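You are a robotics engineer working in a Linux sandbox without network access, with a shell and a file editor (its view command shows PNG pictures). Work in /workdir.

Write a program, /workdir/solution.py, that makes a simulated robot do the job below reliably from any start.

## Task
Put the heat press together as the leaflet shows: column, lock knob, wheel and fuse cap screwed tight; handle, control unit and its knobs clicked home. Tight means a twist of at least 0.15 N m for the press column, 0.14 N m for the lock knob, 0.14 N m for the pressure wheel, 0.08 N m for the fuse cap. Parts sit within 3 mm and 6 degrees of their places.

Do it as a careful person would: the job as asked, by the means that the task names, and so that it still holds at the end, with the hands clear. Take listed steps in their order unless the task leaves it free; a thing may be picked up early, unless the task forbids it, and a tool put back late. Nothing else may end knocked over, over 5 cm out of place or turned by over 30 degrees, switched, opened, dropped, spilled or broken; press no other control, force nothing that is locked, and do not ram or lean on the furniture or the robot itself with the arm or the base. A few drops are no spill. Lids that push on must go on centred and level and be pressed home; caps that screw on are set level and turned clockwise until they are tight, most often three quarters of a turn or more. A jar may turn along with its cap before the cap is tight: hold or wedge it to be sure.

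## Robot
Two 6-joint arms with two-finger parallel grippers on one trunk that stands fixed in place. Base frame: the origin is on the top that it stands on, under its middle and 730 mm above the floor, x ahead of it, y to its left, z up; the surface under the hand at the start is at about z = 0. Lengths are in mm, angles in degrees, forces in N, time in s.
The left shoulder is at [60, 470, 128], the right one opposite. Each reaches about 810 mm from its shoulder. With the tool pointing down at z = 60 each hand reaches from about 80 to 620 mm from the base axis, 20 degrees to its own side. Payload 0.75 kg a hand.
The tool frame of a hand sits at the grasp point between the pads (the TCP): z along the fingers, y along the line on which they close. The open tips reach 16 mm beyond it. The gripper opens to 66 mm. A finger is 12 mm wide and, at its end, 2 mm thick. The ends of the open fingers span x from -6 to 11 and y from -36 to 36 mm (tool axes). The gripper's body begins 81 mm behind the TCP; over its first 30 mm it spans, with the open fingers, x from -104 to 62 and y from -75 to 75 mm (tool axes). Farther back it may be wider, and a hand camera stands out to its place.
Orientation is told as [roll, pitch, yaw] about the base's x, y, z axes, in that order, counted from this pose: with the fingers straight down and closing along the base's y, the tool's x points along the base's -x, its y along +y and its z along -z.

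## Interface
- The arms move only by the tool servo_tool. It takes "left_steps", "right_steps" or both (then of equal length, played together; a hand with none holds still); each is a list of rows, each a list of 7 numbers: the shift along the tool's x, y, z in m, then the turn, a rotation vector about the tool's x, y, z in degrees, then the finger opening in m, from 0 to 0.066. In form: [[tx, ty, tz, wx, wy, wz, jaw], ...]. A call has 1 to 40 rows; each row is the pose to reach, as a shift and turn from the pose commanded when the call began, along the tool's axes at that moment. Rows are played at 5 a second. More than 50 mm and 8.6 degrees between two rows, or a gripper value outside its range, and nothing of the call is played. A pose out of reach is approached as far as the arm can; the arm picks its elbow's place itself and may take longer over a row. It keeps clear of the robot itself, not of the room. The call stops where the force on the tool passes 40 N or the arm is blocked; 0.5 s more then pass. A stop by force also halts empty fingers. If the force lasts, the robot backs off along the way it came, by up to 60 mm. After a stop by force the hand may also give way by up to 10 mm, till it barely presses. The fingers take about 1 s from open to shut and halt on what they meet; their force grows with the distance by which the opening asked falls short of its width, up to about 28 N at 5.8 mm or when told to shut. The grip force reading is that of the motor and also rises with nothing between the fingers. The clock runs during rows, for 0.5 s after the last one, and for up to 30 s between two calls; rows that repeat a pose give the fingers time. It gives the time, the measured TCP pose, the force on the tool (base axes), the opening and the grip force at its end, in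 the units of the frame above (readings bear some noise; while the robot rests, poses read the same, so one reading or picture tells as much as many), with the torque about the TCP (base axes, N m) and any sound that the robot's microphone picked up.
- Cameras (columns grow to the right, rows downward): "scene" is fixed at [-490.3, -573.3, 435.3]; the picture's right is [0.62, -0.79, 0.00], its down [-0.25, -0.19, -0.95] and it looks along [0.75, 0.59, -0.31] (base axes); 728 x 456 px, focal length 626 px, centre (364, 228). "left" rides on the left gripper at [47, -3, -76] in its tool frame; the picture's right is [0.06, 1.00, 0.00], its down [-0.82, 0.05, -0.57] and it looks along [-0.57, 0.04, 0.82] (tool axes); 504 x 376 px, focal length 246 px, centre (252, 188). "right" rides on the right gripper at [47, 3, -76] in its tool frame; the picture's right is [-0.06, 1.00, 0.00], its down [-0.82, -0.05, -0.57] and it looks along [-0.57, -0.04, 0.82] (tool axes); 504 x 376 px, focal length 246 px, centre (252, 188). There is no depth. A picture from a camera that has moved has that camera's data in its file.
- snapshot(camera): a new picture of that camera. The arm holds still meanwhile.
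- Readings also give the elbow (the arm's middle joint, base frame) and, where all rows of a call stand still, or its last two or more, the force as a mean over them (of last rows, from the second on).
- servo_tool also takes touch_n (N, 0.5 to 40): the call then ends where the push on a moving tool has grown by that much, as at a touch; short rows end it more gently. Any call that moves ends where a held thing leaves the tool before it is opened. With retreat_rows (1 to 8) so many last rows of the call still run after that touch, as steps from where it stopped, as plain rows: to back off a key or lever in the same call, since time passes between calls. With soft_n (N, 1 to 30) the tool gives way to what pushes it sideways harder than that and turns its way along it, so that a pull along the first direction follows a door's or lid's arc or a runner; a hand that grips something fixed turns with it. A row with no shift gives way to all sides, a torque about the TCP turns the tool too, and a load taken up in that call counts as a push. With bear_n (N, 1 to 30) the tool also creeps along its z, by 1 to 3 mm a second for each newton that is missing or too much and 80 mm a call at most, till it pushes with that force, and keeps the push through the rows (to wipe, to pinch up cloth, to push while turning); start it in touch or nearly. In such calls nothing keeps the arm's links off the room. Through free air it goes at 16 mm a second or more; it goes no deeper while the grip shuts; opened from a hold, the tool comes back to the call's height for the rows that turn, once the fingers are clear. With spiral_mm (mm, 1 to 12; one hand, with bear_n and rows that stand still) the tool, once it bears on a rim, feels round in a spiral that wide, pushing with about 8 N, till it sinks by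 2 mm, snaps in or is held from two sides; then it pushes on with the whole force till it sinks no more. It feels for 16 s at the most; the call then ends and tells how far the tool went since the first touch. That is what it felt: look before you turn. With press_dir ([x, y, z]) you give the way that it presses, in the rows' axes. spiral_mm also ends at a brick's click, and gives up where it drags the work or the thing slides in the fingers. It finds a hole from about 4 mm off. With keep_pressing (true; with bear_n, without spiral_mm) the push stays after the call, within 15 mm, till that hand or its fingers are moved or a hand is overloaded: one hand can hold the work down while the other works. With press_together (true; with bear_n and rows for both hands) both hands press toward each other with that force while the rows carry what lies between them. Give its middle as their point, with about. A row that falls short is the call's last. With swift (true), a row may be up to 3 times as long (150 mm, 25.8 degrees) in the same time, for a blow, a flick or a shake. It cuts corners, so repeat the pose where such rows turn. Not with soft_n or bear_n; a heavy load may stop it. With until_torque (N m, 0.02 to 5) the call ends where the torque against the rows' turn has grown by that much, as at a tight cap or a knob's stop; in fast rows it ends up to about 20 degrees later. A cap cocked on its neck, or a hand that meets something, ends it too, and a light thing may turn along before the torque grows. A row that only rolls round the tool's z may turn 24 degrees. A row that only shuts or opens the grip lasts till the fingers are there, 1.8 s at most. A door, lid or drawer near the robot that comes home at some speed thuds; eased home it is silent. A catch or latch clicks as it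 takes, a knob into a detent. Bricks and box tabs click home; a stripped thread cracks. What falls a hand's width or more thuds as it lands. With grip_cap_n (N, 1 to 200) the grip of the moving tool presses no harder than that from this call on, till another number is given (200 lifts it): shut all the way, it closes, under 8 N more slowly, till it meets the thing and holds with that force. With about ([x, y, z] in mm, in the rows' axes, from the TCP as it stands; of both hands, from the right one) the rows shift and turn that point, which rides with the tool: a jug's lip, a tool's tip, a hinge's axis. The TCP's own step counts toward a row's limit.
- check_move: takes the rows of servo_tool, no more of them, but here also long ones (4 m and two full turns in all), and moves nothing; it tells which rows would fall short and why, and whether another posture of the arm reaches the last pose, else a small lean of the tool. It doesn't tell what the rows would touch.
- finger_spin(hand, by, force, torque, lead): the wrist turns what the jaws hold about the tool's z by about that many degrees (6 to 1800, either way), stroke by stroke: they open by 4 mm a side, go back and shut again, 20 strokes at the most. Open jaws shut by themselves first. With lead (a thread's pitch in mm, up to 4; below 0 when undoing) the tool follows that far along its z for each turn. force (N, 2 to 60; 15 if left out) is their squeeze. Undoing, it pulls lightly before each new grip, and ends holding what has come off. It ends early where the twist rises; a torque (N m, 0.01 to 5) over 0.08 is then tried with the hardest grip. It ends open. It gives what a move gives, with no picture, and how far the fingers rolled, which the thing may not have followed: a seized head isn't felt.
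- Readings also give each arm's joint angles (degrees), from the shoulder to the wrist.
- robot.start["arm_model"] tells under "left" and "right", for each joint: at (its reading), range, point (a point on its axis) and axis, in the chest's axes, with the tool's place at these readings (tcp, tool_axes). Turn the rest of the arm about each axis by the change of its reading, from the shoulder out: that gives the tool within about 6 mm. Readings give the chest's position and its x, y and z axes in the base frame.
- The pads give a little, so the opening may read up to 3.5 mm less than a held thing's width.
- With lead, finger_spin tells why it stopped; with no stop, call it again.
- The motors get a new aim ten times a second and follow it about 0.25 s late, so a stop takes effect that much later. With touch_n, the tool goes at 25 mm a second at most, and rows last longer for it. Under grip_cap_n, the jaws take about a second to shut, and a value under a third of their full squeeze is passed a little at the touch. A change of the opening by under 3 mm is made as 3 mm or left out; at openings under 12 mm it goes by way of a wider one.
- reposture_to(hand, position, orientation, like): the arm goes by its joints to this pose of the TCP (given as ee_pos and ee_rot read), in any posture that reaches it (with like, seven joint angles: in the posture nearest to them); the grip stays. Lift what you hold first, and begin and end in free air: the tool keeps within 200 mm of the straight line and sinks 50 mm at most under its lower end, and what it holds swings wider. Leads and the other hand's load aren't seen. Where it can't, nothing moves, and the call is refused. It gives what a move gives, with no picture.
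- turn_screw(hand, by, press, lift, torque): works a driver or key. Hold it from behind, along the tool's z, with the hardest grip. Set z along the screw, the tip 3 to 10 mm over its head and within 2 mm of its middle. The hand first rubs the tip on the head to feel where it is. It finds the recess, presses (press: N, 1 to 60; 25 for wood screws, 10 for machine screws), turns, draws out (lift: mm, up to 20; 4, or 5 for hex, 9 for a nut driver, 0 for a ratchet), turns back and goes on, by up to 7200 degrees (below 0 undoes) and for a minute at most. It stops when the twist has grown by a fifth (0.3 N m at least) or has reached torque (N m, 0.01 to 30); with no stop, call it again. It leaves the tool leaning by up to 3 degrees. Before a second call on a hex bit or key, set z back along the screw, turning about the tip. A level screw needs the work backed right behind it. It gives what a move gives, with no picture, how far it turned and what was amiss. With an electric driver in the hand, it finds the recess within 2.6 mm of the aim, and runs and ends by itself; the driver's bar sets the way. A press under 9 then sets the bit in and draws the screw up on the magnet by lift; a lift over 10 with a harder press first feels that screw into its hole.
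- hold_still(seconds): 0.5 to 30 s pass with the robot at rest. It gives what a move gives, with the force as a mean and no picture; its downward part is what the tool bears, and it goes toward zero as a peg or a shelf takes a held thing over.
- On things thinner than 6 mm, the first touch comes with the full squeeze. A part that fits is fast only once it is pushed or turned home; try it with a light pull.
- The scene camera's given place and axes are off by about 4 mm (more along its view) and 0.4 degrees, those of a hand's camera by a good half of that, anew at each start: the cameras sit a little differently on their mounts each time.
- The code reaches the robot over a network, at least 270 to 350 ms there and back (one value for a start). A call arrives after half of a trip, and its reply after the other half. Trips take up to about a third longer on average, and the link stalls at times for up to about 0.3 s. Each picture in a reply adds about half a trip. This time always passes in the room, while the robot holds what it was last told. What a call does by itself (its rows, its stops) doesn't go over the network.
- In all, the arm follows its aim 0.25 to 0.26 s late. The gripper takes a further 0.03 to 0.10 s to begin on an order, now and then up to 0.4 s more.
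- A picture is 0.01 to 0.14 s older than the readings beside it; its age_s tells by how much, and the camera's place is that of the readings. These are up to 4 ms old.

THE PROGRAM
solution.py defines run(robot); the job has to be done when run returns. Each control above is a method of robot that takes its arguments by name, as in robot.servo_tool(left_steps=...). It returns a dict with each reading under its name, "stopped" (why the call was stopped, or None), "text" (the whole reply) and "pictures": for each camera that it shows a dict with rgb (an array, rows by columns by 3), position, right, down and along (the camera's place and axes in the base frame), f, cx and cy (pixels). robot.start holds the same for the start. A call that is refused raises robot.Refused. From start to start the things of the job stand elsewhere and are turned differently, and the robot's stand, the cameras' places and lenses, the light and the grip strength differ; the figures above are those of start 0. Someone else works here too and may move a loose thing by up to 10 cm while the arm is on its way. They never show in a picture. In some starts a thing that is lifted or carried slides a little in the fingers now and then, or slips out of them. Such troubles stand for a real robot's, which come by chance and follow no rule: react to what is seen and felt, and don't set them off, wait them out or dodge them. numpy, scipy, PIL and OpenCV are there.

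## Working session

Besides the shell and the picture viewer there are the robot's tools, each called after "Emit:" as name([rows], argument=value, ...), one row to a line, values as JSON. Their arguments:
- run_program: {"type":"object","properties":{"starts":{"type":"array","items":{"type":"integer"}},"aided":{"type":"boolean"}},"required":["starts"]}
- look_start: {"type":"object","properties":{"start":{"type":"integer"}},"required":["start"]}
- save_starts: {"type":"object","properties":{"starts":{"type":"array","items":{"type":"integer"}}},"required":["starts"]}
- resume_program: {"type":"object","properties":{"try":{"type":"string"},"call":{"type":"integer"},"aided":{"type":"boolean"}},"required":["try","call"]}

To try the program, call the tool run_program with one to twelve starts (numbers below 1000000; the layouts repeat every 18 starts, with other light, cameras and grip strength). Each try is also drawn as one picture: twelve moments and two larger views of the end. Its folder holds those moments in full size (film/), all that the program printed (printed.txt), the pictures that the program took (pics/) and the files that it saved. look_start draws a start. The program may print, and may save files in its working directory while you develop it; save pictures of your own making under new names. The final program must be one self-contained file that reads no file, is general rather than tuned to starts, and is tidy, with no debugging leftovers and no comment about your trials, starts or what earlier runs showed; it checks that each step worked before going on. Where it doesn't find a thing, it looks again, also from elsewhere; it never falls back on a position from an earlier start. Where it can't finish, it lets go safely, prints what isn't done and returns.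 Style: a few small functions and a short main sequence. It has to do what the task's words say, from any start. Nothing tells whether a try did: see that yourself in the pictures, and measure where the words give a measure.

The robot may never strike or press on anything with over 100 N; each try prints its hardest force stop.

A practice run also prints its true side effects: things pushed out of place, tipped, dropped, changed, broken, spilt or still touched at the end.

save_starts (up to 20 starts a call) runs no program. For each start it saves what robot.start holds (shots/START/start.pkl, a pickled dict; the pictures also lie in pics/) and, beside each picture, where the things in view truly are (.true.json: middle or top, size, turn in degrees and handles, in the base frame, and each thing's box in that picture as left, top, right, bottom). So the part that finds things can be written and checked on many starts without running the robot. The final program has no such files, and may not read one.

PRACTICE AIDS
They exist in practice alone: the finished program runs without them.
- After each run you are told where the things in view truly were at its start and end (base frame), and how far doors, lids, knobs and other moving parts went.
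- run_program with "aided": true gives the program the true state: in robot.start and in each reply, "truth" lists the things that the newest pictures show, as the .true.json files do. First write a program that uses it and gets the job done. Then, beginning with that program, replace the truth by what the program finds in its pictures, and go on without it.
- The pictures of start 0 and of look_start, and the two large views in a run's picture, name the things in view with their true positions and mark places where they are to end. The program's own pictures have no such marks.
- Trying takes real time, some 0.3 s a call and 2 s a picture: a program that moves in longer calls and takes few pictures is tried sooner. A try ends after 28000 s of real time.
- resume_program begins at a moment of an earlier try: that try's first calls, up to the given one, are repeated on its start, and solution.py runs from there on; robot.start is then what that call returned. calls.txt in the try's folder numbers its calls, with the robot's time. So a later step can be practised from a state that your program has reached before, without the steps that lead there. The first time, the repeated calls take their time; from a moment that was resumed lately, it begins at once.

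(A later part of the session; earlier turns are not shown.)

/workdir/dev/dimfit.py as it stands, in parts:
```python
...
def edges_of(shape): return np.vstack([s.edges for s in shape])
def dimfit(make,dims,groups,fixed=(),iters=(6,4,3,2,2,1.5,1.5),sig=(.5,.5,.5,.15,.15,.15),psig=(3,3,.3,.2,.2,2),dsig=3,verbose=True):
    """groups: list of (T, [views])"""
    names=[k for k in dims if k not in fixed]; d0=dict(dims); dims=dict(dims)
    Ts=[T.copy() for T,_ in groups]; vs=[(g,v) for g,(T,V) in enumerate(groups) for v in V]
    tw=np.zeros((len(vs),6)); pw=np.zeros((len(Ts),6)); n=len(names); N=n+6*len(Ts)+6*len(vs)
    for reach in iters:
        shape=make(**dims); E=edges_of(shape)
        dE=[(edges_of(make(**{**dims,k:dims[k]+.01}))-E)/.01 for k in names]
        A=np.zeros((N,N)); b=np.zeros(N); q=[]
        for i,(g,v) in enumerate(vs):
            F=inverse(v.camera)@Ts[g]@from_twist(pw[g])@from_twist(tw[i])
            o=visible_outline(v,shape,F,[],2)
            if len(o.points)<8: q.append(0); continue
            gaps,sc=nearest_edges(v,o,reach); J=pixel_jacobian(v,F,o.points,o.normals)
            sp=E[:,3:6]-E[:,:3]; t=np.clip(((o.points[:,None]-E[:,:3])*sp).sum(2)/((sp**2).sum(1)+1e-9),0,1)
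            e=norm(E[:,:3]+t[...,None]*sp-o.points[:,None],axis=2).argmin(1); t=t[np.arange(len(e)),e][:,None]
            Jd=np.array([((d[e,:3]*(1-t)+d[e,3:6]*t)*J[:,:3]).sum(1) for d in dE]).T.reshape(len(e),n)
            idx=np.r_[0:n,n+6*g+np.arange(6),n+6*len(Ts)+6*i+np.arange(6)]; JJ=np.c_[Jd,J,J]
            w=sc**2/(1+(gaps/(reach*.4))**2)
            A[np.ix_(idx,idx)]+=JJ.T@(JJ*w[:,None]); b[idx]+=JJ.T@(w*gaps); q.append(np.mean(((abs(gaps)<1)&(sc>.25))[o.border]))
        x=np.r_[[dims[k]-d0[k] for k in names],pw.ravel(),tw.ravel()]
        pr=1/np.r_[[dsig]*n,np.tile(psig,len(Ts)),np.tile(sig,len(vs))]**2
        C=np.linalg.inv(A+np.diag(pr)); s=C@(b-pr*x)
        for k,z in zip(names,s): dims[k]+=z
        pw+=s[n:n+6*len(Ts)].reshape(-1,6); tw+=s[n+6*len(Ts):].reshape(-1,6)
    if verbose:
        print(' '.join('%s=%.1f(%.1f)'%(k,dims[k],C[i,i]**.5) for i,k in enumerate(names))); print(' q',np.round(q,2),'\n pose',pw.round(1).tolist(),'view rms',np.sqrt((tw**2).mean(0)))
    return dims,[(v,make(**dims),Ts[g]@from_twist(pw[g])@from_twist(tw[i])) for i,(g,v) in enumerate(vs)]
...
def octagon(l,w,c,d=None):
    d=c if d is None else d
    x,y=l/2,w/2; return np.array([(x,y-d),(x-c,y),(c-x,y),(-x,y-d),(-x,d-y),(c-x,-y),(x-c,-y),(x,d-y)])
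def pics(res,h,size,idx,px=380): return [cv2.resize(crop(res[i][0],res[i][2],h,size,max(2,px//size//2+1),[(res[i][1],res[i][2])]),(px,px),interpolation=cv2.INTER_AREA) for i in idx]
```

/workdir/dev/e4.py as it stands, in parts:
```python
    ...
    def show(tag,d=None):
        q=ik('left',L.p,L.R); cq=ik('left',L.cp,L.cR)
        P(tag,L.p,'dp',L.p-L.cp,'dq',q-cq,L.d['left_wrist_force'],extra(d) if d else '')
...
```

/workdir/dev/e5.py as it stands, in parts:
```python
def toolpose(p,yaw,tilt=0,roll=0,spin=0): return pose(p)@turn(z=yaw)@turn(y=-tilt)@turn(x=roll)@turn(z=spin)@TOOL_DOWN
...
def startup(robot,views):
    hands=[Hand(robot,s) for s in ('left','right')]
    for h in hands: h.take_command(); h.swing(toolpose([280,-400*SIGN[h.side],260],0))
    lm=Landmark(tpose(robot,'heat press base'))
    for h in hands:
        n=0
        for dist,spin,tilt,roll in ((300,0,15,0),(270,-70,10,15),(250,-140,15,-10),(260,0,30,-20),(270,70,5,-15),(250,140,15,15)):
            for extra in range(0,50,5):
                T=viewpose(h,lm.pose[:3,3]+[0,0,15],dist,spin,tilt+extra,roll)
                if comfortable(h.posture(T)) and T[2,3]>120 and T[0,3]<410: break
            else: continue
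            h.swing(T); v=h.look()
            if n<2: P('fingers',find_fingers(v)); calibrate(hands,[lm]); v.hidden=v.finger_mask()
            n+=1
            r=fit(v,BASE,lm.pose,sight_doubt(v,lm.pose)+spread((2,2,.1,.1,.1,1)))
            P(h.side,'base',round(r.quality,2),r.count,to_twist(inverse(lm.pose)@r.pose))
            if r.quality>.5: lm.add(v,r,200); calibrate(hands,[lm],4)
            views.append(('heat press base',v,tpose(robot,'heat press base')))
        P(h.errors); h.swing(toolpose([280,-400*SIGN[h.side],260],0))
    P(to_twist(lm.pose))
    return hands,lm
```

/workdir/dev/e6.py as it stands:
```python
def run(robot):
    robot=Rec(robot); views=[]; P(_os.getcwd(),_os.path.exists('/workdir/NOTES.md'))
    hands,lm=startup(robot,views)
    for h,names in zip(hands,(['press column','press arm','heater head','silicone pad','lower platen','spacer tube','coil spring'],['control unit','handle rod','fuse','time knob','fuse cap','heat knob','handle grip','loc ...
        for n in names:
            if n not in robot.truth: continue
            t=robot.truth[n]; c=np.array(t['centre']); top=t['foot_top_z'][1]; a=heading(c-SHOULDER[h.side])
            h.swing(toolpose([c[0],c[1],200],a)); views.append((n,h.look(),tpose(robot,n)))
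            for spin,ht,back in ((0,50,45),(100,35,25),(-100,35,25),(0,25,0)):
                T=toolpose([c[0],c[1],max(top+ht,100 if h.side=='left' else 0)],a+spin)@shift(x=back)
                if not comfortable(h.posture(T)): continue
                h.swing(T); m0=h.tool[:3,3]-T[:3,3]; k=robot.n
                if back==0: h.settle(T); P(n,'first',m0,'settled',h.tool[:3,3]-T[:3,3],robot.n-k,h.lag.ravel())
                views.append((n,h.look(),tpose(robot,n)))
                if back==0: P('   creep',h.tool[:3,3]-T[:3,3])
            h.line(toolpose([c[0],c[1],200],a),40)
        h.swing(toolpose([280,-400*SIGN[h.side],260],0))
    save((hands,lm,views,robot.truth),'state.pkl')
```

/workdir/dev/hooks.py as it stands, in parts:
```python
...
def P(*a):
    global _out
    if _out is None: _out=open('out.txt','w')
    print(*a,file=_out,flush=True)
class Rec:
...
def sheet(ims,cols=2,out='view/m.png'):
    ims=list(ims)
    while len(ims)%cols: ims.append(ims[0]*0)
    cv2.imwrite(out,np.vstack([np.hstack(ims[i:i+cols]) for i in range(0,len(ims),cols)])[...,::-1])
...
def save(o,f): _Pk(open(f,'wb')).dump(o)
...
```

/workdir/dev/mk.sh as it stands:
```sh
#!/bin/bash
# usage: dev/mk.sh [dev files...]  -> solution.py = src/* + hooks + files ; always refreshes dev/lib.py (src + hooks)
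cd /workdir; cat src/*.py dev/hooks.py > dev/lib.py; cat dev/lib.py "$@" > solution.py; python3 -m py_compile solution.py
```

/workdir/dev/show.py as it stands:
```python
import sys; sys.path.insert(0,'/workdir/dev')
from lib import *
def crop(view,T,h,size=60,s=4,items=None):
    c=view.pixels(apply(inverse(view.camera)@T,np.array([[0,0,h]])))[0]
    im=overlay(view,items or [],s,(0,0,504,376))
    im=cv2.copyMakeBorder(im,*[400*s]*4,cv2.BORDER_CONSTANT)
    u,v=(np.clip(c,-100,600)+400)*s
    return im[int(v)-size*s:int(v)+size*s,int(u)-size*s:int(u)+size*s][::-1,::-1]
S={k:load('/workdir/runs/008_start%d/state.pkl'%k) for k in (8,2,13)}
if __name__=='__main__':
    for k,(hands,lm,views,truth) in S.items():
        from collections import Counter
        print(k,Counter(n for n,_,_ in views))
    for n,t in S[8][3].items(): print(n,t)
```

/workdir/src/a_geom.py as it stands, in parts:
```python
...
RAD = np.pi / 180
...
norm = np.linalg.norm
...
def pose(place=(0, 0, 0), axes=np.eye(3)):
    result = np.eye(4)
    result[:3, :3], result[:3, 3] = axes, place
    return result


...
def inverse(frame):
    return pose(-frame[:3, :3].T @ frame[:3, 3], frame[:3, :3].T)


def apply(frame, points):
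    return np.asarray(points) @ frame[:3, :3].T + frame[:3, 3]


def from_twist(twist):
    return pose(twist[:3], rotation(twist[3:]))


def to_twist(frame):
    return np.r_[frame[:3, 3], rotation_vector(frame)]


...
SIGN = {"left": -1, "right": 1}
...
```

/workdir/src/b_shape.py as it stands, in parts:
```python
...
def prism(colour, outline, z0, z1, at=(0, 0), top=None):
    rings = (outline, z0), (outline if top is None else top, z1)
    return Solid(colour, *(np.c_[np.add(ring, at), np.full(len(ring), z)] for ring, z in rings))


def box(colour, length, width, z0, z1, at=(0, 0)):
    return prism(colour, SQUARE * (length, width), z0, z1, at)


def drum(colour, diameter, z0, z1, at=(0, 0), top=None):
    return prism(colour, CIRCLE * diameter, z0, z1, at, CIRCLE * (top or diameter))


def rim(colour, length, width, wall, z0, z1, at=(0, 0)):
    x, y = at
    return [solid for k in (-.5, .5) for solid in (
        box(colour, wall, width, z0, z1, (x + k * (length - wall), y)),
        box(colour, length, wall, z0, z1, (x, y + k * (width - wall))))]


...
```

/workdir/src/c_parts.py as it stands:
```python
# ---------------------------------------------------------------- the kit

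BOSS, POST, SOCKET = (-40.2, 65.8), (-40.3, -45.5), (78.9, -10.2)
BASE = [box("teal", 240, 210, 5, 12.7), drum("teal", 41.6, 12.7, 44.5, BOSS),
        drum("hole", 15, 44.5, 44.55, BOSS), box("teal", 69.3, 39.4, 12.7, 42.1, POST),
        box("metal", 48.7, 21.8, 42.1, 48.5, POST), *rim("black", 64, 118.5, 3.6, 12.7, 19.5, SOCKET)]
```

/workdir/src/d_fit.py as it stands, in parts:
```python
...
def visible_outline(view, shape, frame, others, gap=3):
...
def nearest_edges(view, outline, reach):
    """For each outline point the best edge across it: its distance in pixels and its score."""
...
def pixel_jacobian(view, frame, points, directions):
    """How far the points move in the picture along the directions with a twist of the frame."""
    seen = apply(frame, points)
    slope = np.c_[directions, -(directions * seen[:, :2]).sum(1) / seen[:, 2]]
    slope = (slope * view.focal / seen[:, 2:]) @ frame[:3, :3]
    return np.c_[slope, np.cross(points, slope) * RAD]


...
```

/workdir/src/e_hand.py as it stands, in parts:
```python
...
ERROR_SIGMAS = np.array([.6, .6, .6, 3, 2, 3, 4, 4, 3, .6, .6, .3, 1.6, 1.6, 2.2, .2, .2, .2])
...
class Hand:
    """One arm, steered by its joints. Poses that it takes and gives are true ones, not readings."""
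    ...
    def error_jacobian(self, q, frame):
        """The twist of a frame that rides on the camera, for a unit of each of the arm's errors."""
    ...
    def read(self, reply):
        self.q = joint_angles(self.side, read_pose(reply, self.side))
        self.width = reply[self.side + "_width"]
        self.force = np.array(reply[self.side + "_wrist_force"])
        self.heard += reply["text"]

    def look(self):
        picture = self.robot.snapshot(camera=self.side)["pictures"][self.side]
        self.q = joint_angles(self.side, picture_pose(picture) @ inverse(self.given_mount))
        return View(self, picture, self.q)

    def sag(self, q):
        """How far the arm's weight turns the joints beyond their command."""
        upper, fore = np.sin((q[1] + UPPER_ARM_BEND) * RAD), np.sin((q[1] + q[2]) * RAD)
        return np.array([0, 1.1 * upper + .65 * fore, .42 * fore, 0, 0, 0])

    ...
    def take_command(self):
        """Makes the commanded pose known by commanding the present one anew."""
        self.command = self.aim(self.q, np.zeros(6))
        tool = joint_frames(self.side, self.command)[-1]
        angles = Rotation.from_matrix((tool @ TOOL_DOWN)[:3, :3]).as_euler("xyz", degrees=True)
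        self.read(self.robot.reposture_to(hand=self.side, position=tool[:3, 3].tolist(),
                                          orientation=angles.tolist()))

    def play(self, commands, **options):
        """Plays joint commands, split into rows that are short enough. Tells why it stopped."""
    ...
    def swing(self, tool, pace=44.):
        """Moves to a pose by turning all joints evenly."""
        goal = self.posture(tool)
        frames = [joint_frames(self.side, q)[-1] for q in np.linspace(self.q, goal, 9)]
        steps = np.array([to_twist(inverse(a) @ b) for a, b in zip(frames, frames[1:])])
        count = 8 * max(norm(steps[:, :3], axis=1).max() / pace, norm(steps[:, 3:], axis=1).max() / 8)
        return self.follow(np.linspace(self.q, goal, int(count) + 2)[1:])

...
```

View /workdir/view/m.png

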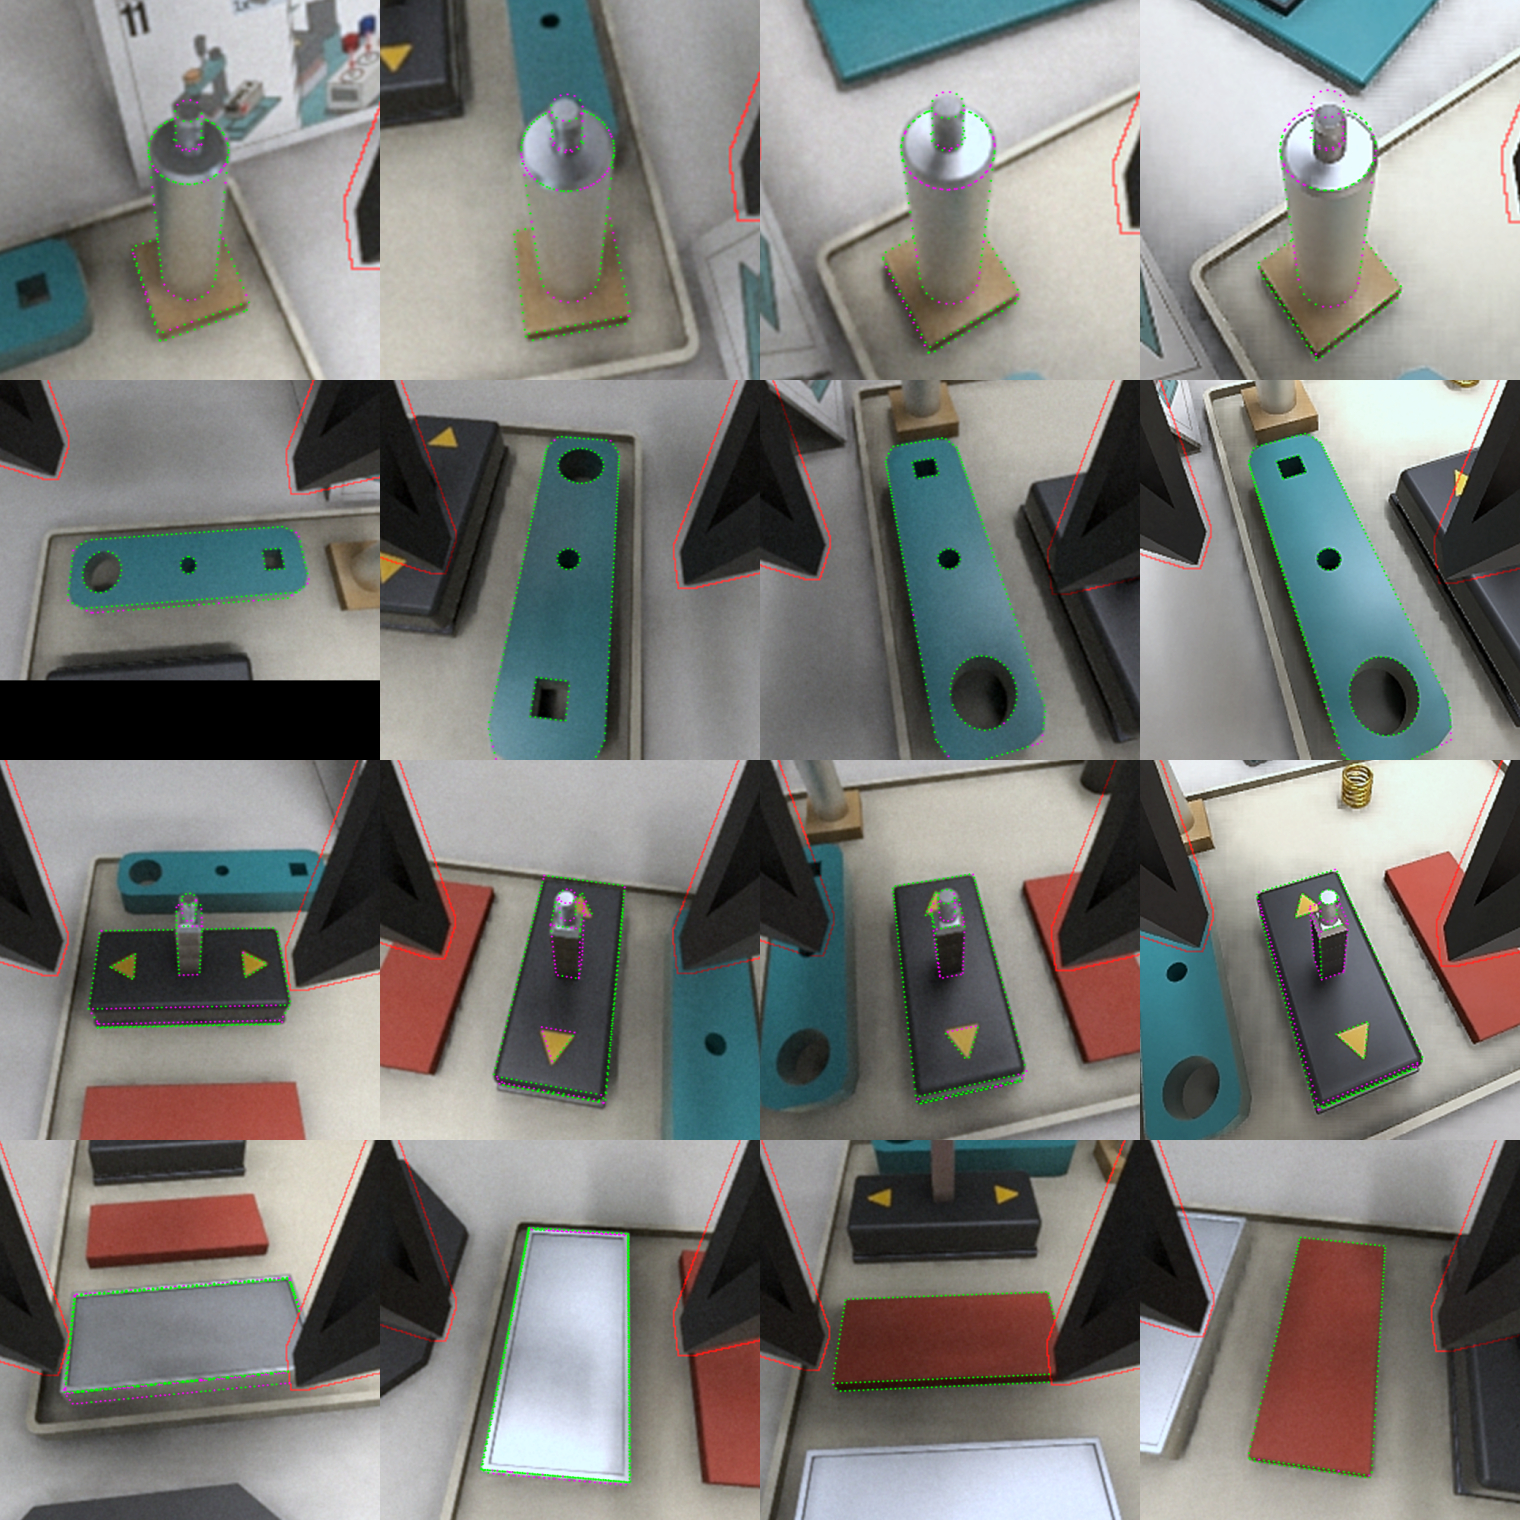

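```bash
cd /workdir && cat > dev/models.py <<'EOF'
import sys; sys.path.insert(0,'/workdir/dev')
from dimfit import *
def col(D=23.8,z1=114,z2=119.5,d2=8.4,d=7.2,top=132,bw=40,bh=12): return [box('wood',bw,bw,-2,bh),drum('metal',D,bh,z1),drum('metal',D,z1,z2,top=d2),drum('metal',d,z2,top)]
def arm(W=40,L=150,c=5.2,e=9.3,H=26,y1=55,d1=24.4,d2=10.2,s=12.5): return [prism('teal',octagon(W,L,c,e),0,H),drum('hole',d1,H,H+.05,(0,y1)),drum('hole',d2,H,H+.05),box('hole',s,s,H,H+.05,(0,-y1))]
def head(L=112.4,W=50.2,z0=5,H=30,l=116,w=54,s=12,z1=85,d=6.5,top=97,t0=32.5,t1=47,tw=8.2): 
    tri=np.array([(t1,0),(t0,tw),(t0,-tw)])
    return [box('black',l,w,0,z0),box('black',L,W,z0,H),box('metal',s,s,H,z1),drum('metal',d,z1,top),prism('yellow',tri,H,H+.05),prism('yellow',-tri,H,H+.05)]
def platen(L=120,W=56,H=19): return [box('metal',L,W,0,H)]
def pad(L=113,W=49,H=12): return [box('red',L,W,0,H)]
def tube(D=35,H=79,d=26): return [drum('black',D,0,H),drum('hole',d,H,H+.05)]
def spring(D=24,H=26): return [drum('gold',D,0,H)]
def unit_(W=56,L=110,H=45,x=0,y1=-35,y2=0,y3=37,D=30,d=26,s=6,top=57,F=13,f=8,hf=51):
    return [box('white',W,L,0,H),*[k for c,y in (('red',y1),('blue',y2)) for k in (drum(c,D,H,H+.05,(x,y)),drum('white',d,H,H+.1,(x,y)),drum('metal',s,H,top,(x,y)))],drum('gold',F,H,hf,(x,y3)),drum('hole',f,hf,hf+.05,(x,y3))]
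def rod(D=10,H=85,bw=36,bh=20): return [box('wood',bw,bw,0,bh),drum('metal',D,bh,H)]
def fuse(D=6,H=32,bw=26,bh=14): return [box('wood',bw,bw,0,bh),drum('metal',D,bh,H)]
def tk(D=22,H=16): return [drum('blue',D,0,H)]
def hk(D=22,H=16): return [drum('red',D,0,H)]
def cap(D=21,H=14): return [drum('black',D,0,H)]
def lock(D=32,h=19,d=29,H=23): return [drum('black',D,0,h),drum('black',d,h,H)]
def wheel(D=46,h=19,d=43,H=23): return [drum('orange',D,0,h),drum('orange',d,h,H)]
def base(L=240,W=210,z0=5,z1=12.7,bx=-40,by=65,bd=41,bz=44.5,hd=15,py=-45,pl=69,pw=39,pz=42,tl=48,tw=21.6,tz=48.5,fx=78,fy=-10,fl=63.5,fw=117.5,wall=3.6,fz=19.5):
    B,Q=(bx,by),(bx,py)
    return [box("teal",L,W,z0,z1),drum("teal",bd,z1,bz,B),drum("hole",hd,bz,bz+.05,B),box("teal",pl,pw,z1,pz,Q),box("metal",tl,tw,pz,tz,Q),*rim("black",fl,fw,wall,z1,fz,(fx,fy))]
M={'press column':col,'press arm':arm,'heater head':head,'lower platen':platen,'silicone pad':pad,'spacer tube':tube,'coil spring':spring,'control unit':unit_,'handle rod':rod,'fuse':fuse,'time knob':tk,'heat knob':hk,'fuse cap':cap,'lock knob':lock,'pressure wheel':wheel,'heat press base':base}
import inspect
DIMS={n:{k:float(p.default) for k,p in inspect.signature(f).parameters.items()} for n,f in M.items()}
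EOF
cat > dev/bundle.py <<'EOF'
from models import *
import scipy.linalg
idx={}; prior=[]
def alloc(key,sig):
    idx[key]=np.arange(len(prior),len(prior)+len(sig)); prior.extend(sig)
for n in M: alloc(n,[2.]*len(DIMS[n]))
obs=[]
for k,(hands,lm,views,truth) in S.items():
    for h in hands:
        alloc((k,h.side),ERROR_SIGMAS*np.r_[[1]*12,[1]*6]); alloc((k,h.side,'lens'),[.01,.02]); h.e0=h.errors.copy()
    first={}
    for n,v,T in views: first.setdefault(n,T)
    for n in M: alloc((k,n),[.35,.35,.25,.1,.1,.35] if n not in('press column','handle rod','fuse','pressure wheel') else [.5,.5,.25,.8,.8,1])
    for i,(n,v,T) in enumerate(views):
        if n in M and norm(T-first[n])<.1: alloc((k,i),[.2,.2,.2,.07,.07,.07]); obs.append((k,i,n,v,T))
    alloc((k,'g'),[10,10,5,.1,.1,2])
prior=np.array(prior); x=np.zeros(len(prior)); x0=x.copy()
for k,(hands,lm,views,truth) in S.items():
    for h in hands: x[idx[k,h.side]]=h.e0
    x[idx[k,'g']]=to_twist(lm.pose@inverse(views[0][2]))
def frame(k,i,n,v,T): return from_twist(x[idx[k,'g']])@T@from_twist(x[idx[k,n]])@from_twist(x[idx[k,i]])
for reach in (8,6,4,3,2,2,1.5,1.5):
    A=np.diag(1/prior**2); b=-x/prior**2; sh={}; Q={}
    for n in M:
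        d={a:z+w for (a,z),w in zip(DIMS[n].items(),x[idx[n]])}; s=M[n](**d); E=edges_of(s)
        sh[n]=(s,E,[(edges_of(M[n](**{**d,a:d[a]+.01}))-E)/.01 for a in d],d)
    for k,i,n,v,T in obs:
        h=v.hand; h.errors=x[idx[k,h.side]]; s,E,dE,_=sh[n]; W=frame(k,i,n,v,T); F=inverse(v.camera)@W
        o=visible_outline(v,s,F,[],3)
        if len(o.points)<8: continue
        gaps,sc=nearest_edges(v,o,reach); J=pixel_jacobian(v,F,o.points,o.normals)
        sp=E[:,3:6]-E[:,:3]; t=np.clip(((o.points[:,None]-E[:,:3])*sp).sum(2)/((sp**2).sum(1)+1e-9),0,1)
        e=norm(E[:,:3]+t[...,None]*sp-o.points[:,None],axis=2).argmin(1); t=t[np.arange(len(e)),e][:,None]
        Jd=np.array([((d[e,:3]*(1-t)+d[e,3:6]*t)*J[:,:3]).sum(1) for d in dE]).T
        r=o.pixels-v.centre; rn=(r*o.normals).sum(1); Jl=np.c_[rn,rn*(r**2).sum(1)/v.focal**2]
        gaps=gaps-Jl@x[idx[k,h.side,'lens']]
        Jw=J[:,:3]@W[:3,:3].T; Jg=np.c_[Jw,np.cross(apply(W,o.points),Jw)*RAD]
        JJ=np.c_[Jd,J,J,-J@h.error_jacobian(v.q,W),Jl,Jg]; ii=np.r_[idx[n],idx[k,n],idx[k,i],idx[k,h.side],idx[k,h.side,'lens'],idx[k,'g']]
        w=sc**2/(1+(gaps/(reach*.4))**2)/max(1,reach/2)**2
        A[np.ix_(ii,ii)]+=JJ.T@(JJ*w[:,None]); b[ii]+=JJ.T@(w*gaps); Q.setdefault(n,[]).append(np.mean(((abs(gaps)<1)&(sc>.25))[o.border]))
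    x+=scipy.linalg.solve(A,b,assume_a='pos')
for n in M: print(n,' '.join('%s=%.1f'%kv for kv in sh[n][3].items()),'| q',(np.array(Q[n][:15])*100).astype(int))
for k in S:
    print(k,'g',x[idx[k,'g']])
    for s in SIGN: print('  ',s,x[idx[k,s]],x[idx[k,s,'lens']]*100)
print('view rms',np.sqrt(np.mean([x[idx[k,i]]**2 for k,i,*_ in obs],0)),'pose rms',np.sqrt(np.mean([x[idx[k,n]]**2 for k in S for n in M],0)))
ims=[]
for n,h,size,sel in (('control unit',30,120,(1,2,3)),('handle rod',45,60,(1,)),('fuse',18,36,(1,)),('lock knob',10,42,(1,)),('heater head',50,110,(1,)),('heat press base',10,110,(1,))):
    L=[(v,sh[n][0],frame(k,i,m,v,T)) for k,i,m,v,T in obs if m==n]; ims+=pics(L,h,size,sel)
sheet(ims,4)
EOF
time python3 dev/bundle.py
```

```text
press column D=23.6 z1=113.3 z2=117.0 d2=7.9 d=7.8 top=130.3 bw=40.3 bh=11.1 | q [65 83 82 75 69 73 83 81 82 73 80 81 80 74 75]
press arm W=40.1 L=149.8 c=5.8 e=8.9 H=25.4 y1=55.0 d1=24.3 d2=10.1 s=12.4 | q [95 99 97 96 89 88 96 93 98 90 94 94 95 84 90]
heater head L=111.7 W=50.2 z0=1.0 H=28.3 l=112.6 w=53.9 s=11.9 z1=81.4 d=6.3 top=96.1 t0=32.4 t1=46.7 tw=8.2 | q [93 87 72 63 90 91 92 57 79 91 91 90 61 65 93]
lower platen L=118.2 W=55.0 H=17.4 | q [93 62 98 96 57 55 86 91 96 79 88 91 98 97 84]
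silicone pad L=112.9 W=48.9 H=9.9 | q [100 100  99 100 100 100 100  99 100 100 100 100  99 100 100]
spacer tube D=34.9 H=77.7 d=24.7 | q [61 93 93 93 70 59 95 90 97 80 64 98 92 93 74]
coil spring D=23.9 H=21.5 | q [81 88 74 88 84 78 86 81 86 80 50 92 75 88 79]
control unit W=56.3 L=110.4 H=45.9 x=0.0 y1=-36.1 y2=1.9 y3=38.2 D=30.9 d=25.1 s=5.9 top=55.7 F=13.4 f=7.8 hf=51.3 | q [97 87 90 93 95 97 89 87 90 96 95 98 93 93 96]
handle rod D=9.7 H=83.7 bw=30.2 bh=19.8 | q [86 82 81 92 78 87 86 72 87 89 86 80 75 92 89]
fuse D=6.0 H=31.5 bw=24.2 bh=11.8 | q [81 93 80 93 74 79 89 86 97 75 82 91 83 93 79]
time knob D=21.5 H=14.7 | q [100  97 100  97  92  95  97 100 100 100 100  98  96]
heat knob D=21.5 H=14.7 | q [ 96  97  92  87  78 100  95  98  97  87 100 100 100 100 100]
fuse cap D=20.4 H=12.7 | q [100 100 100  97  75 100  87 100  97  70 100 100 100 100  90]
lock knob D=31.3 h=19.9 d=29.5 H=21.3 | q [76 56 70 65 62 63 73 75 75 56 84]
pressure wheel D=44.9 h=19.6 d=45.3 H=19.3 | q [96 81 84 84 81 96 79 79 81 83 94 79 75 83 95]
heat press base L=239.1 W=209.2 z0=5.9 z1=11.8 bx=-40.0 by=65.3 bd=41.8 bz=43.9 hd=14.7 py=-45.4 pl=68.8 pw=38.9 pz=46.1 tl=49.3 tw=23.0 tz=47.3 fx=78.8 fy=-9.9 fl=62.9 fw=117.2 wall=2.7 fz=19.5 | q [94 80 70 94 91 91 95 91 89 92 87 89 97 96 90]
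8 g [-1.25 -1.78  2.08  0.01 -0.   -0.05]
   left [-0.62 -0.32 -0.14  2.52  1.22 -2.05  3.19  0.47 -0.61 -0.31  0.28  0.16 -3.75  0.29 -0.71  0.13 -0.14 -0.03] [-0.29 -0.3 ]
   right [ 0.51  0.27  0.11 -2.05 -0.47  0.17 -2.99 -0.19 -0.14  0.26 -0.2   0.13 -0.92 -2.05  0.76 -0.17 -0.1  -0.05] [-0.36  0.4 ]
2 g [ 2.56  1.29  1.56 -0.    0.    0.21]
   left [-0.71 -0.22  0.55  1.83 -1.36  2.92 -0.83  2.46 -0.33 -0.17 -0.07  0.18 -1.1  -0.38  2.55  0.11  0.06  0.04] [-0.56  0.11]
   right [-0.95 -0.05  0.03  4.95 -1.14 -3.17  0.42 -2.67 -0.23  0.26 -0.03 -0.24  0.51  0.57  2.83 -0.09 -0.   -0.03] [-0.06 -0.14]
13 g [-4.29 -1.39  2.35  0.01 -0.01  0.2 ]
   left [-0.12 -0.27 -0.16 -0.09  2.36  2.22  2.04 -1.05 -0.52 -0.02  0.27  0.03 -0.36  0.57  0.08  0.07 -0.13 -0.1 ] [-0.34 -0.24]
   right [ 0.48 -0.09 -0.24 -1.37  0.73  0.77 -1.35  1.27 -0.32 -0.23  0.05  0.12 -0.83  2.3   3.17 -0.21 -0.14 -0.08] [-0.27  0.11]
view rms [0.09 0.09 0.06 0.01 0.01 0.01] pose rms [0.23 0.18 0.11 0.07 0.12 0.1 ]
real	0m14.788s
user	0m26.749s
sys	0m1.022s
```

View /workdir/view/m.png

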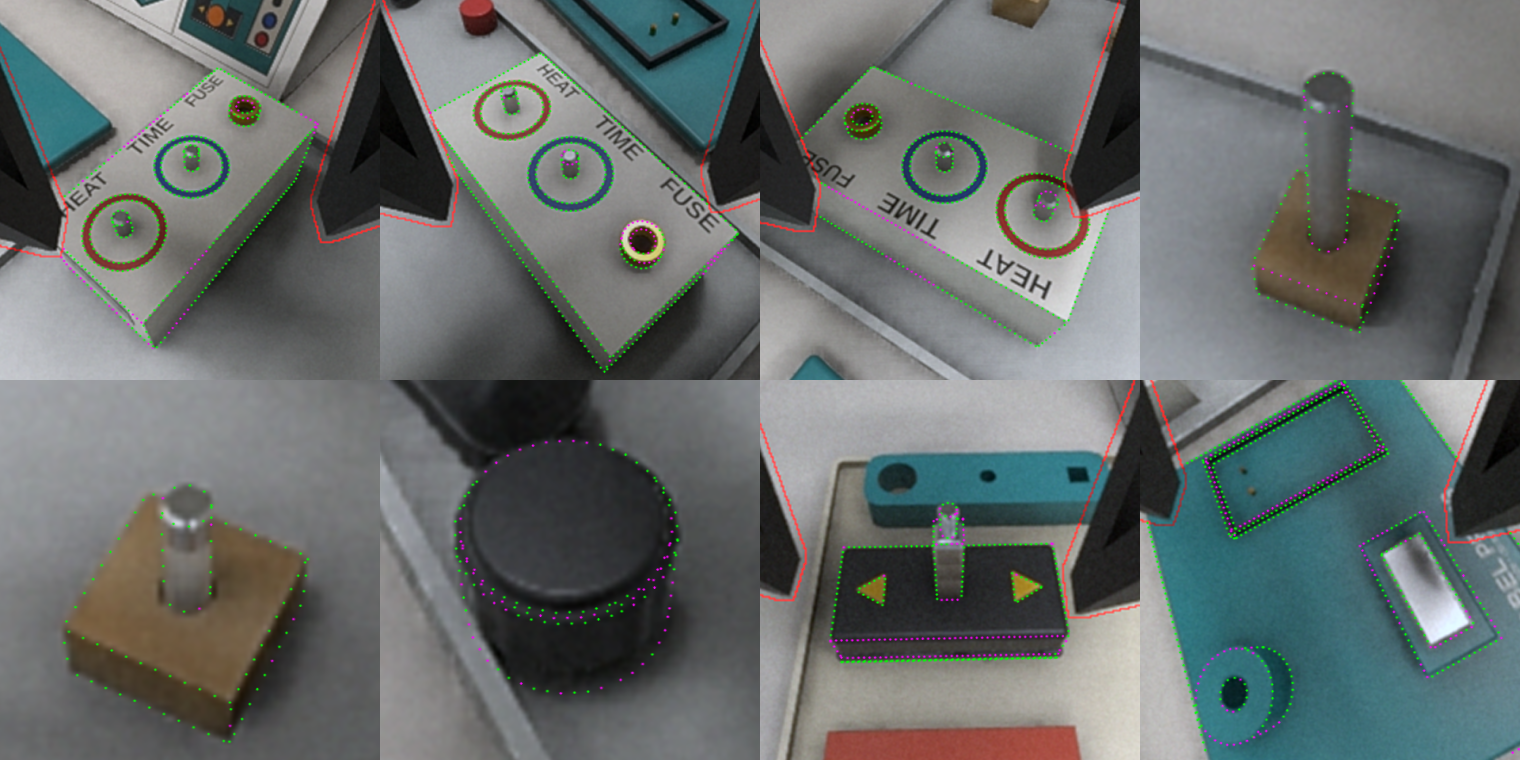

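```bash
cd /workdir
ls runs/008_start8/film | head -20; python3 dev/mont.py runs/008_start8/film/*0[3-6]*.* -c 2 -s 1 && python3 -c "
from PIL import Image; print(Image.open('view/m.png').size)"
```

```text
00_0s.png
01_32s.png
02_62s.png
03_92s.png
04_119s.png
05_158s.png
06_201s.png
07_252s.png
08_324s.png
09_410s.png
10_509s.png
11_612s.png
(1280, 800)
```

View /workdir/view/m.png

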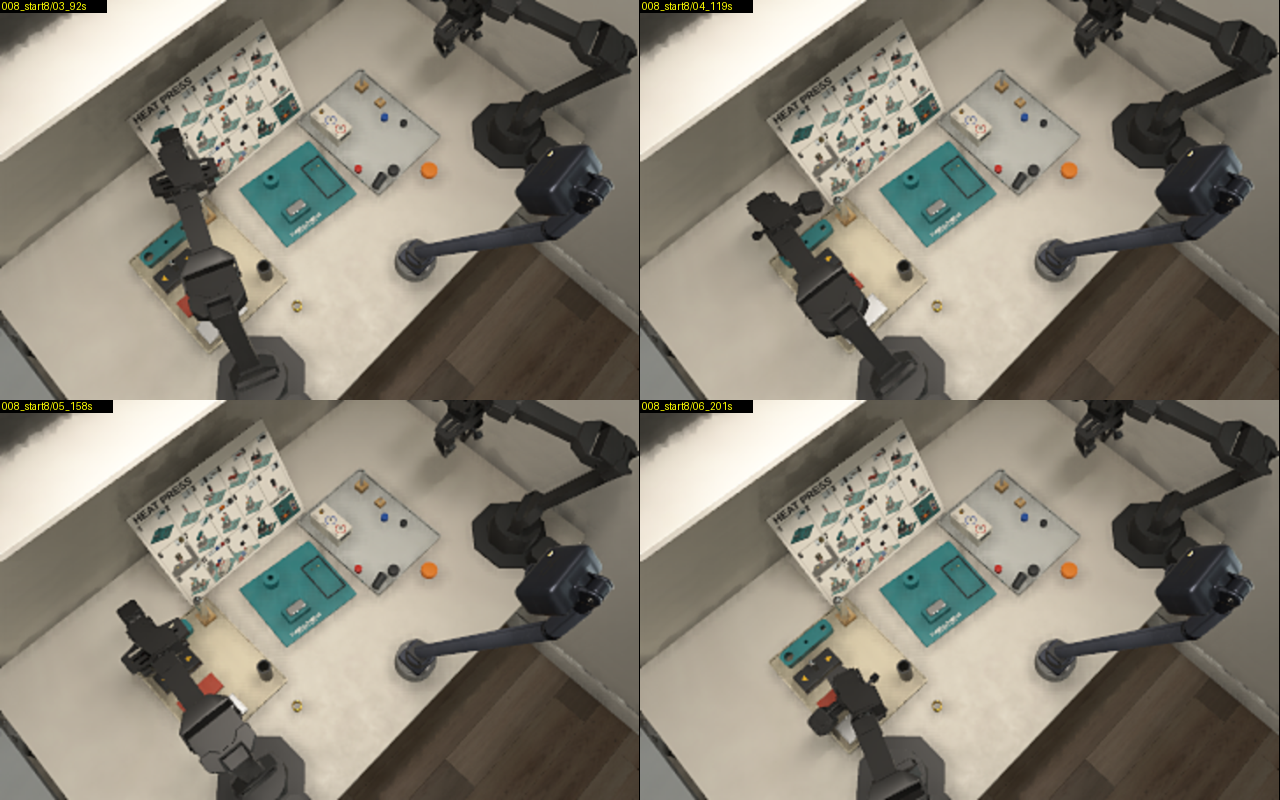

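```bash
cd /workdir && cat > dev/e7.py <<'EOF'
def run(robot):
    robot=Rec(robot); L,R=hands=[Hand(robot,s) for s in ('left','right')]
    for h in hands: h.take_command(); h.swing(toolpose([280,-400*SIGN[h.side],260],0))
    h=L; log=[]
    for p in ([340,100,170],[300,300,200]):
        T=toolpose(p,-50,10); h.swing(T); c0=h.command.copy()
        for d in (3,0,.15,.3,.6,1.2,.9,.6,0,-3,0):
            h.play([c0+d]*2); s=[h.q-h.command]
            for t in (.5,1,3): h.read(robot.hold_still(seconds=t)); s.append(h.q-h.command)
            P('%5.2f'%d,' | '.join(' '.join('%5.2f'%z for z in col) for col in np.array(s).T))
        P('sag',h.sag(h.q))
    views=[]
    L.swing(toolpose([300,130,250],0))
    R.swing(toolpose([300,-110,370],90,105)); 
    for spin in (0,-90,90):
        L.swing(toolpose([300,130,250],spin)); views.append((R.look(),L.tool))
    save(views,'state.pkl')
EOF
dev/mk.sh dev/e5.py dev/e7.py
```

```text
(no output)
```

Emit:
run_program(starts=[8], aided=true)

```text
start 8: the program ran to its end; ended at 222 s after 102 calls; force stops 0; side effects: none; picture: runs/009_start8/film.png
truly, at the start (base frame, mm): heat press base middle [348.0, 76.0, 25.0], turned -96.0 degrees; lower platen middle [232.0, 442.0, 15.0], turned -90.0 degrees; silicone pad middle [315.0, 442.0, 11.0], turned -90.0 degrees; heater head middle [400.0, 442.0, 54.0], turned -90.0 degrees; coil spring middle [127.0, 290.0, 13.0], turned -40.0 degrees; spacer tube middle [239.0, 290.0, 45.0], turned 20.0 degrees; press arm middle [475.0, 417.0, 18.0], turned 0.0 degrees; fuse middle [385.0, -285.0, 21.0], turned -90.0 degrees; press column middle [465.0, 298.0, 73.0], turned -90.0 degrees; lock knob middle [210.0, -150.0, 17.0], turned -93.0 degrees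; pressure wheel middle [144.0, -221.0, 12.0], turned 151.0 degrees; handle rod middle [460.0, -285.0, 48.0], turned -90.0 degrees; handle grip middle [216.0, -100.0, 18.0], turned 102.0 degrees; control unit middle [425.0, -125.0, 34.0], turned -90.0 degrees; heat knob middle [281.0, -86.0, 13.0], turned -137.0 degrees; time knob middle [342.0, -257.0, 13.0], turned 121.0 degrees
truly, at the end (base frame, mm): heat press base middle [348.0, 76.0, 25.0], turned -96.0 degrees; lower platen middle [232.0, 442.0, 15.0], turned -90.0 degrees; silicone pad middle [315.0, 442.0, 11.0], turned -90.0 degrees; heater head middle [400.0, 442.0, 54.0], turned -90.0 degrees; coil spring middle [127.0, 290.0, 13.0], turned -40.0 degrees; spacer tube middle [239.0, 290.0, 45.0], turned 20.0 degrees; press arm middle [475.0, 417.0, 18.0], turned 0.0 degrees; press column middle [465.0, 298.0, 73.0], turned -90.0 degrees; lock knob middle [210.0, -150.0, 17.0], turned -93.0 degrees; pressure wheel middle [144.0, -221.0, 12.0], turned 151.0 degrees; handle grip middle [216.0, -100.0, 18.0], turned 102.0 degrees; control unit middle [425.0, -125.0, 34.0], turned -90.0 degrees; heat knob middle [281.0, -86.0, 13.0], turned -137.0 degrees; time knob middle [342.0, -257.0, 13.0], turned 121.0 degrees; fuse cap middle [292.0, -282.0, 12.0], turned -85.0 degrees; heat press leaflet middle [615.0, 95.0, 133.0], turned -90.0 degrees
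```

```bash
cd /workdir && d=$(ls -d runs/* | tail -1); cat $d/out.txt | cut -c1-200; python3 dev/mont.py $d/pics/*right.png -c 2 -r -s 1.3
```

```text
 3.00 -0.25 -0.24 -0.14 -0.13 |  0.12  0.14  0.16  0.27 |  0.27  0.33  0.42  0.43 | -0.15 -0.14 -0.23 -0.21 | -0.34 -0.33 -0.33 -0.25 | -0.51 -0.50 -0.38 -0.37
 0.00  0.17  0.11  0.13  0.08 |  2.05  1.99  1.97  1.85 |  1.13  1.09  0.92  0.89 |  0.02  0.01  0.00 -0.01 |  0.01 -0.08  0.01 -0.15 |  0.42  0.36  0.39  0.34
 0.15 -0.11 -0.11 -0.08 -0.11 |  1.75  1.69  1.59  1.57 |  0.56  0.55  0.61  0.46 |  0.01  0.01 -0.00 -0.00 |  0.03 -0.01 -0.07  0.01 | -0.19 -0.19 -0.17 -0.19
 0.30 -0.24 -0.17 -0.15 -0.12 |  1.43  1.44  1.41  1.37 |  0.26  0.21  0.23  0.25 | -0.07 -0.06 -0.06 -0.07 | -0.11 -0.06 -0.06 -0.04 | -0.25 -0.29 -0.27 -0.23
 0.60 -0.20 -0.19 -0.17 -0.14 |  1.05  0.99  1.03  1.02 | -0.00  0.14  0.17  0.25 | -0.07 -0.07 -0.07 -0.06 |  0.02 -0.07 -0.03 -0.01 | -0.40 -0.39 -0.38 -0.34
 1.20 -0.04 -0.03 -0.05 -0.06 |  0.46  0.49  0.43  0.45 |  0.32  0.35  0.48  0.55 | -0.35 -0.33 -0.02 -0.01 | -0.34 -0.29 -0.30 -0.28 |  0.16  0.08  0.06  0.05
 0.90  0.07  0.06  0.05  0.07 |  0.75  0.72  0.75  0.78 |  0.69  0.71  0.60  0.53 |  0.10  0.09  0.09  0.08 |  0.09  0.00  0.08  0.02 |  0.24  0.23  0.22  0.24
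 0.60  0.02 -0.01 -0.00  0.02 |  1.11  1.04  1.03  1.10 |  0.61  0.63  0.57  0.39 |  0.16 -0.04 -0.04 -0.05 |  0.43  0.39  0.36  0.38 | -0.14 -0.21 -0.21 -0.18
 0.00  0.04  0.01  0.03  0.02 |  1.65  1.62  1.59  1.57 |  0.64  0.47  0.39  0.24 |  0.15  0.14  0.14  0.13 |  0.49  0.51  0.50  0.48 |  0.05  0.03  0.04  0.04
-3.00 -0.11 -0.10 -0.12 -0.18 |  2.13  2.09  2.03  1.98 |  0.79  0.60  0.54  0.36 |  0.33  0.34  0.35  0.37 |  0.61  0.54  0.47  0.49 |  0.06  0.07  0.05 -0.01
 0.00 -0.17 -0.07 -0.06 -0.07 |  0.09  0.13  0.17  0.26 |  0.21  0.32  0.35  0.36 | -0.06 -0.07 -0.07 -0.04 | -0.31 -0.26 -0.22 -0.13 | -0.11 -0.00  0.01 -0.11
sag [0.   1.12 0.42 0.   0.   0.  ]
 3.00 -0.03  0.00 -0.04 -0.00 |  0.01  0.01  0.02  0.08 | -0.25 -0.16 -0.07  0.00 | -0.22 -0.25 -0.17 -0.22 | -0.20 -0.20 -0.17 -0.12 | -0.03  0.00 -0.06 -0.01
 0.00  0.33  0.30  0.29  0.21 |  1.56  1.51  1.46  1.41 |  0.54  0.46  0.40  0.30 | -0.02 -0.04 -0.13 -0.06 |  0.48  0.39  0.37  0.34 |  0.46  0.34  0.46  0.36
 0.15  0.06  0.05  0.05  0.02 |  1.22  1.14  1.11  1.09 |  0.13  0.21  0.22  0.22 | -0.08 -0.05 -0.04 -0.06 |  0.18  0.08  0.10  0.12 |  0.18  0.16  0.16  0.24
 0.30 -0.10 -0.06 -0.05 -0.12 |  0.93  0.88  0.87  0.85 |  0.09  0.14  0.17  0.21 | -0.21 -0.22 -0.22 -0.11 | -0.05 -0.04 -0.06 -0.05 |  0.12  0.16  0.17  0.07
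 0.60 -0.20 -0.02  0.02 -0.02 |  0.56  0.49  0.50  0.53 |  0.10  0.20  0.24  0.24 | -0.07 -0.08 -0.12 -0.04 | -0.35 -0.39 -0.34 -0.25 | -0.12 -0.04  0.01 -0.05
 1.20 -0.16 -0.22 -0.16 -0.17 | -0.01 -0.04 -0.02  0.05 |  0.04  0.12  0.17  0.29 | -0.17 -0.06 -0.10 -0.06 | -0.24 -0.26 -0.24 -0.20 | -0.33 -0.42 -0.35 -0.38
 0.90  0.18  0.14  0.13  0.11 |  0.32  0.31  0.35  0.36 |  0.58  0.54  0.47  0.46 | -0.08 -0.04 -0.04 -0.11 |  0.15  0.11  0.14  0.01 | -0.04 -0.09 -0.09 -0.10
 0.60  0.27  0.24  0.20  0.21 |  0.64  0.63  0.62  0.61 |  0.68  0.64  0.62  0.54 |  0.01  0.03  0.06 -0.01 |  0.36  0.31  0.25  0.21 |  0.11  0.18  0.13  0.16
 0.00  0.12  0.13  0.19  0.21 |  1.22  1.18  1.17  1.11 |  0.92  0.85  0.68  0.63 | -0.07 -0.04 -0.12 -0.15 |  0.11  0.13  0.18  0.07 |  0.06  0.06  0.15  0.09
-3.00  0.02 -0.04 -0.01 -0.08 |  1.14  1.06  1.07  0.91 |  0.88  0.87  0.71  0.66 |  0.19  0.28  0.21  0.21 |  0.42  0.32  0.34  0.33 | -0.10 -0.17 -0.11 -0.15
 0.00  0.09  0.11  0.15  0.17 | -0.16 -0.10 -0.09 -0.02 |  0.13  0.24  0.31  0.40 | -0.34 -0.29 -0.33 -0.29 | -0.20 -0.25 -0.24 -0.18 |  0.02  0.12  0.16  0.15
sag [0.   0.49 0.42 0.   0.   0.  ]
```

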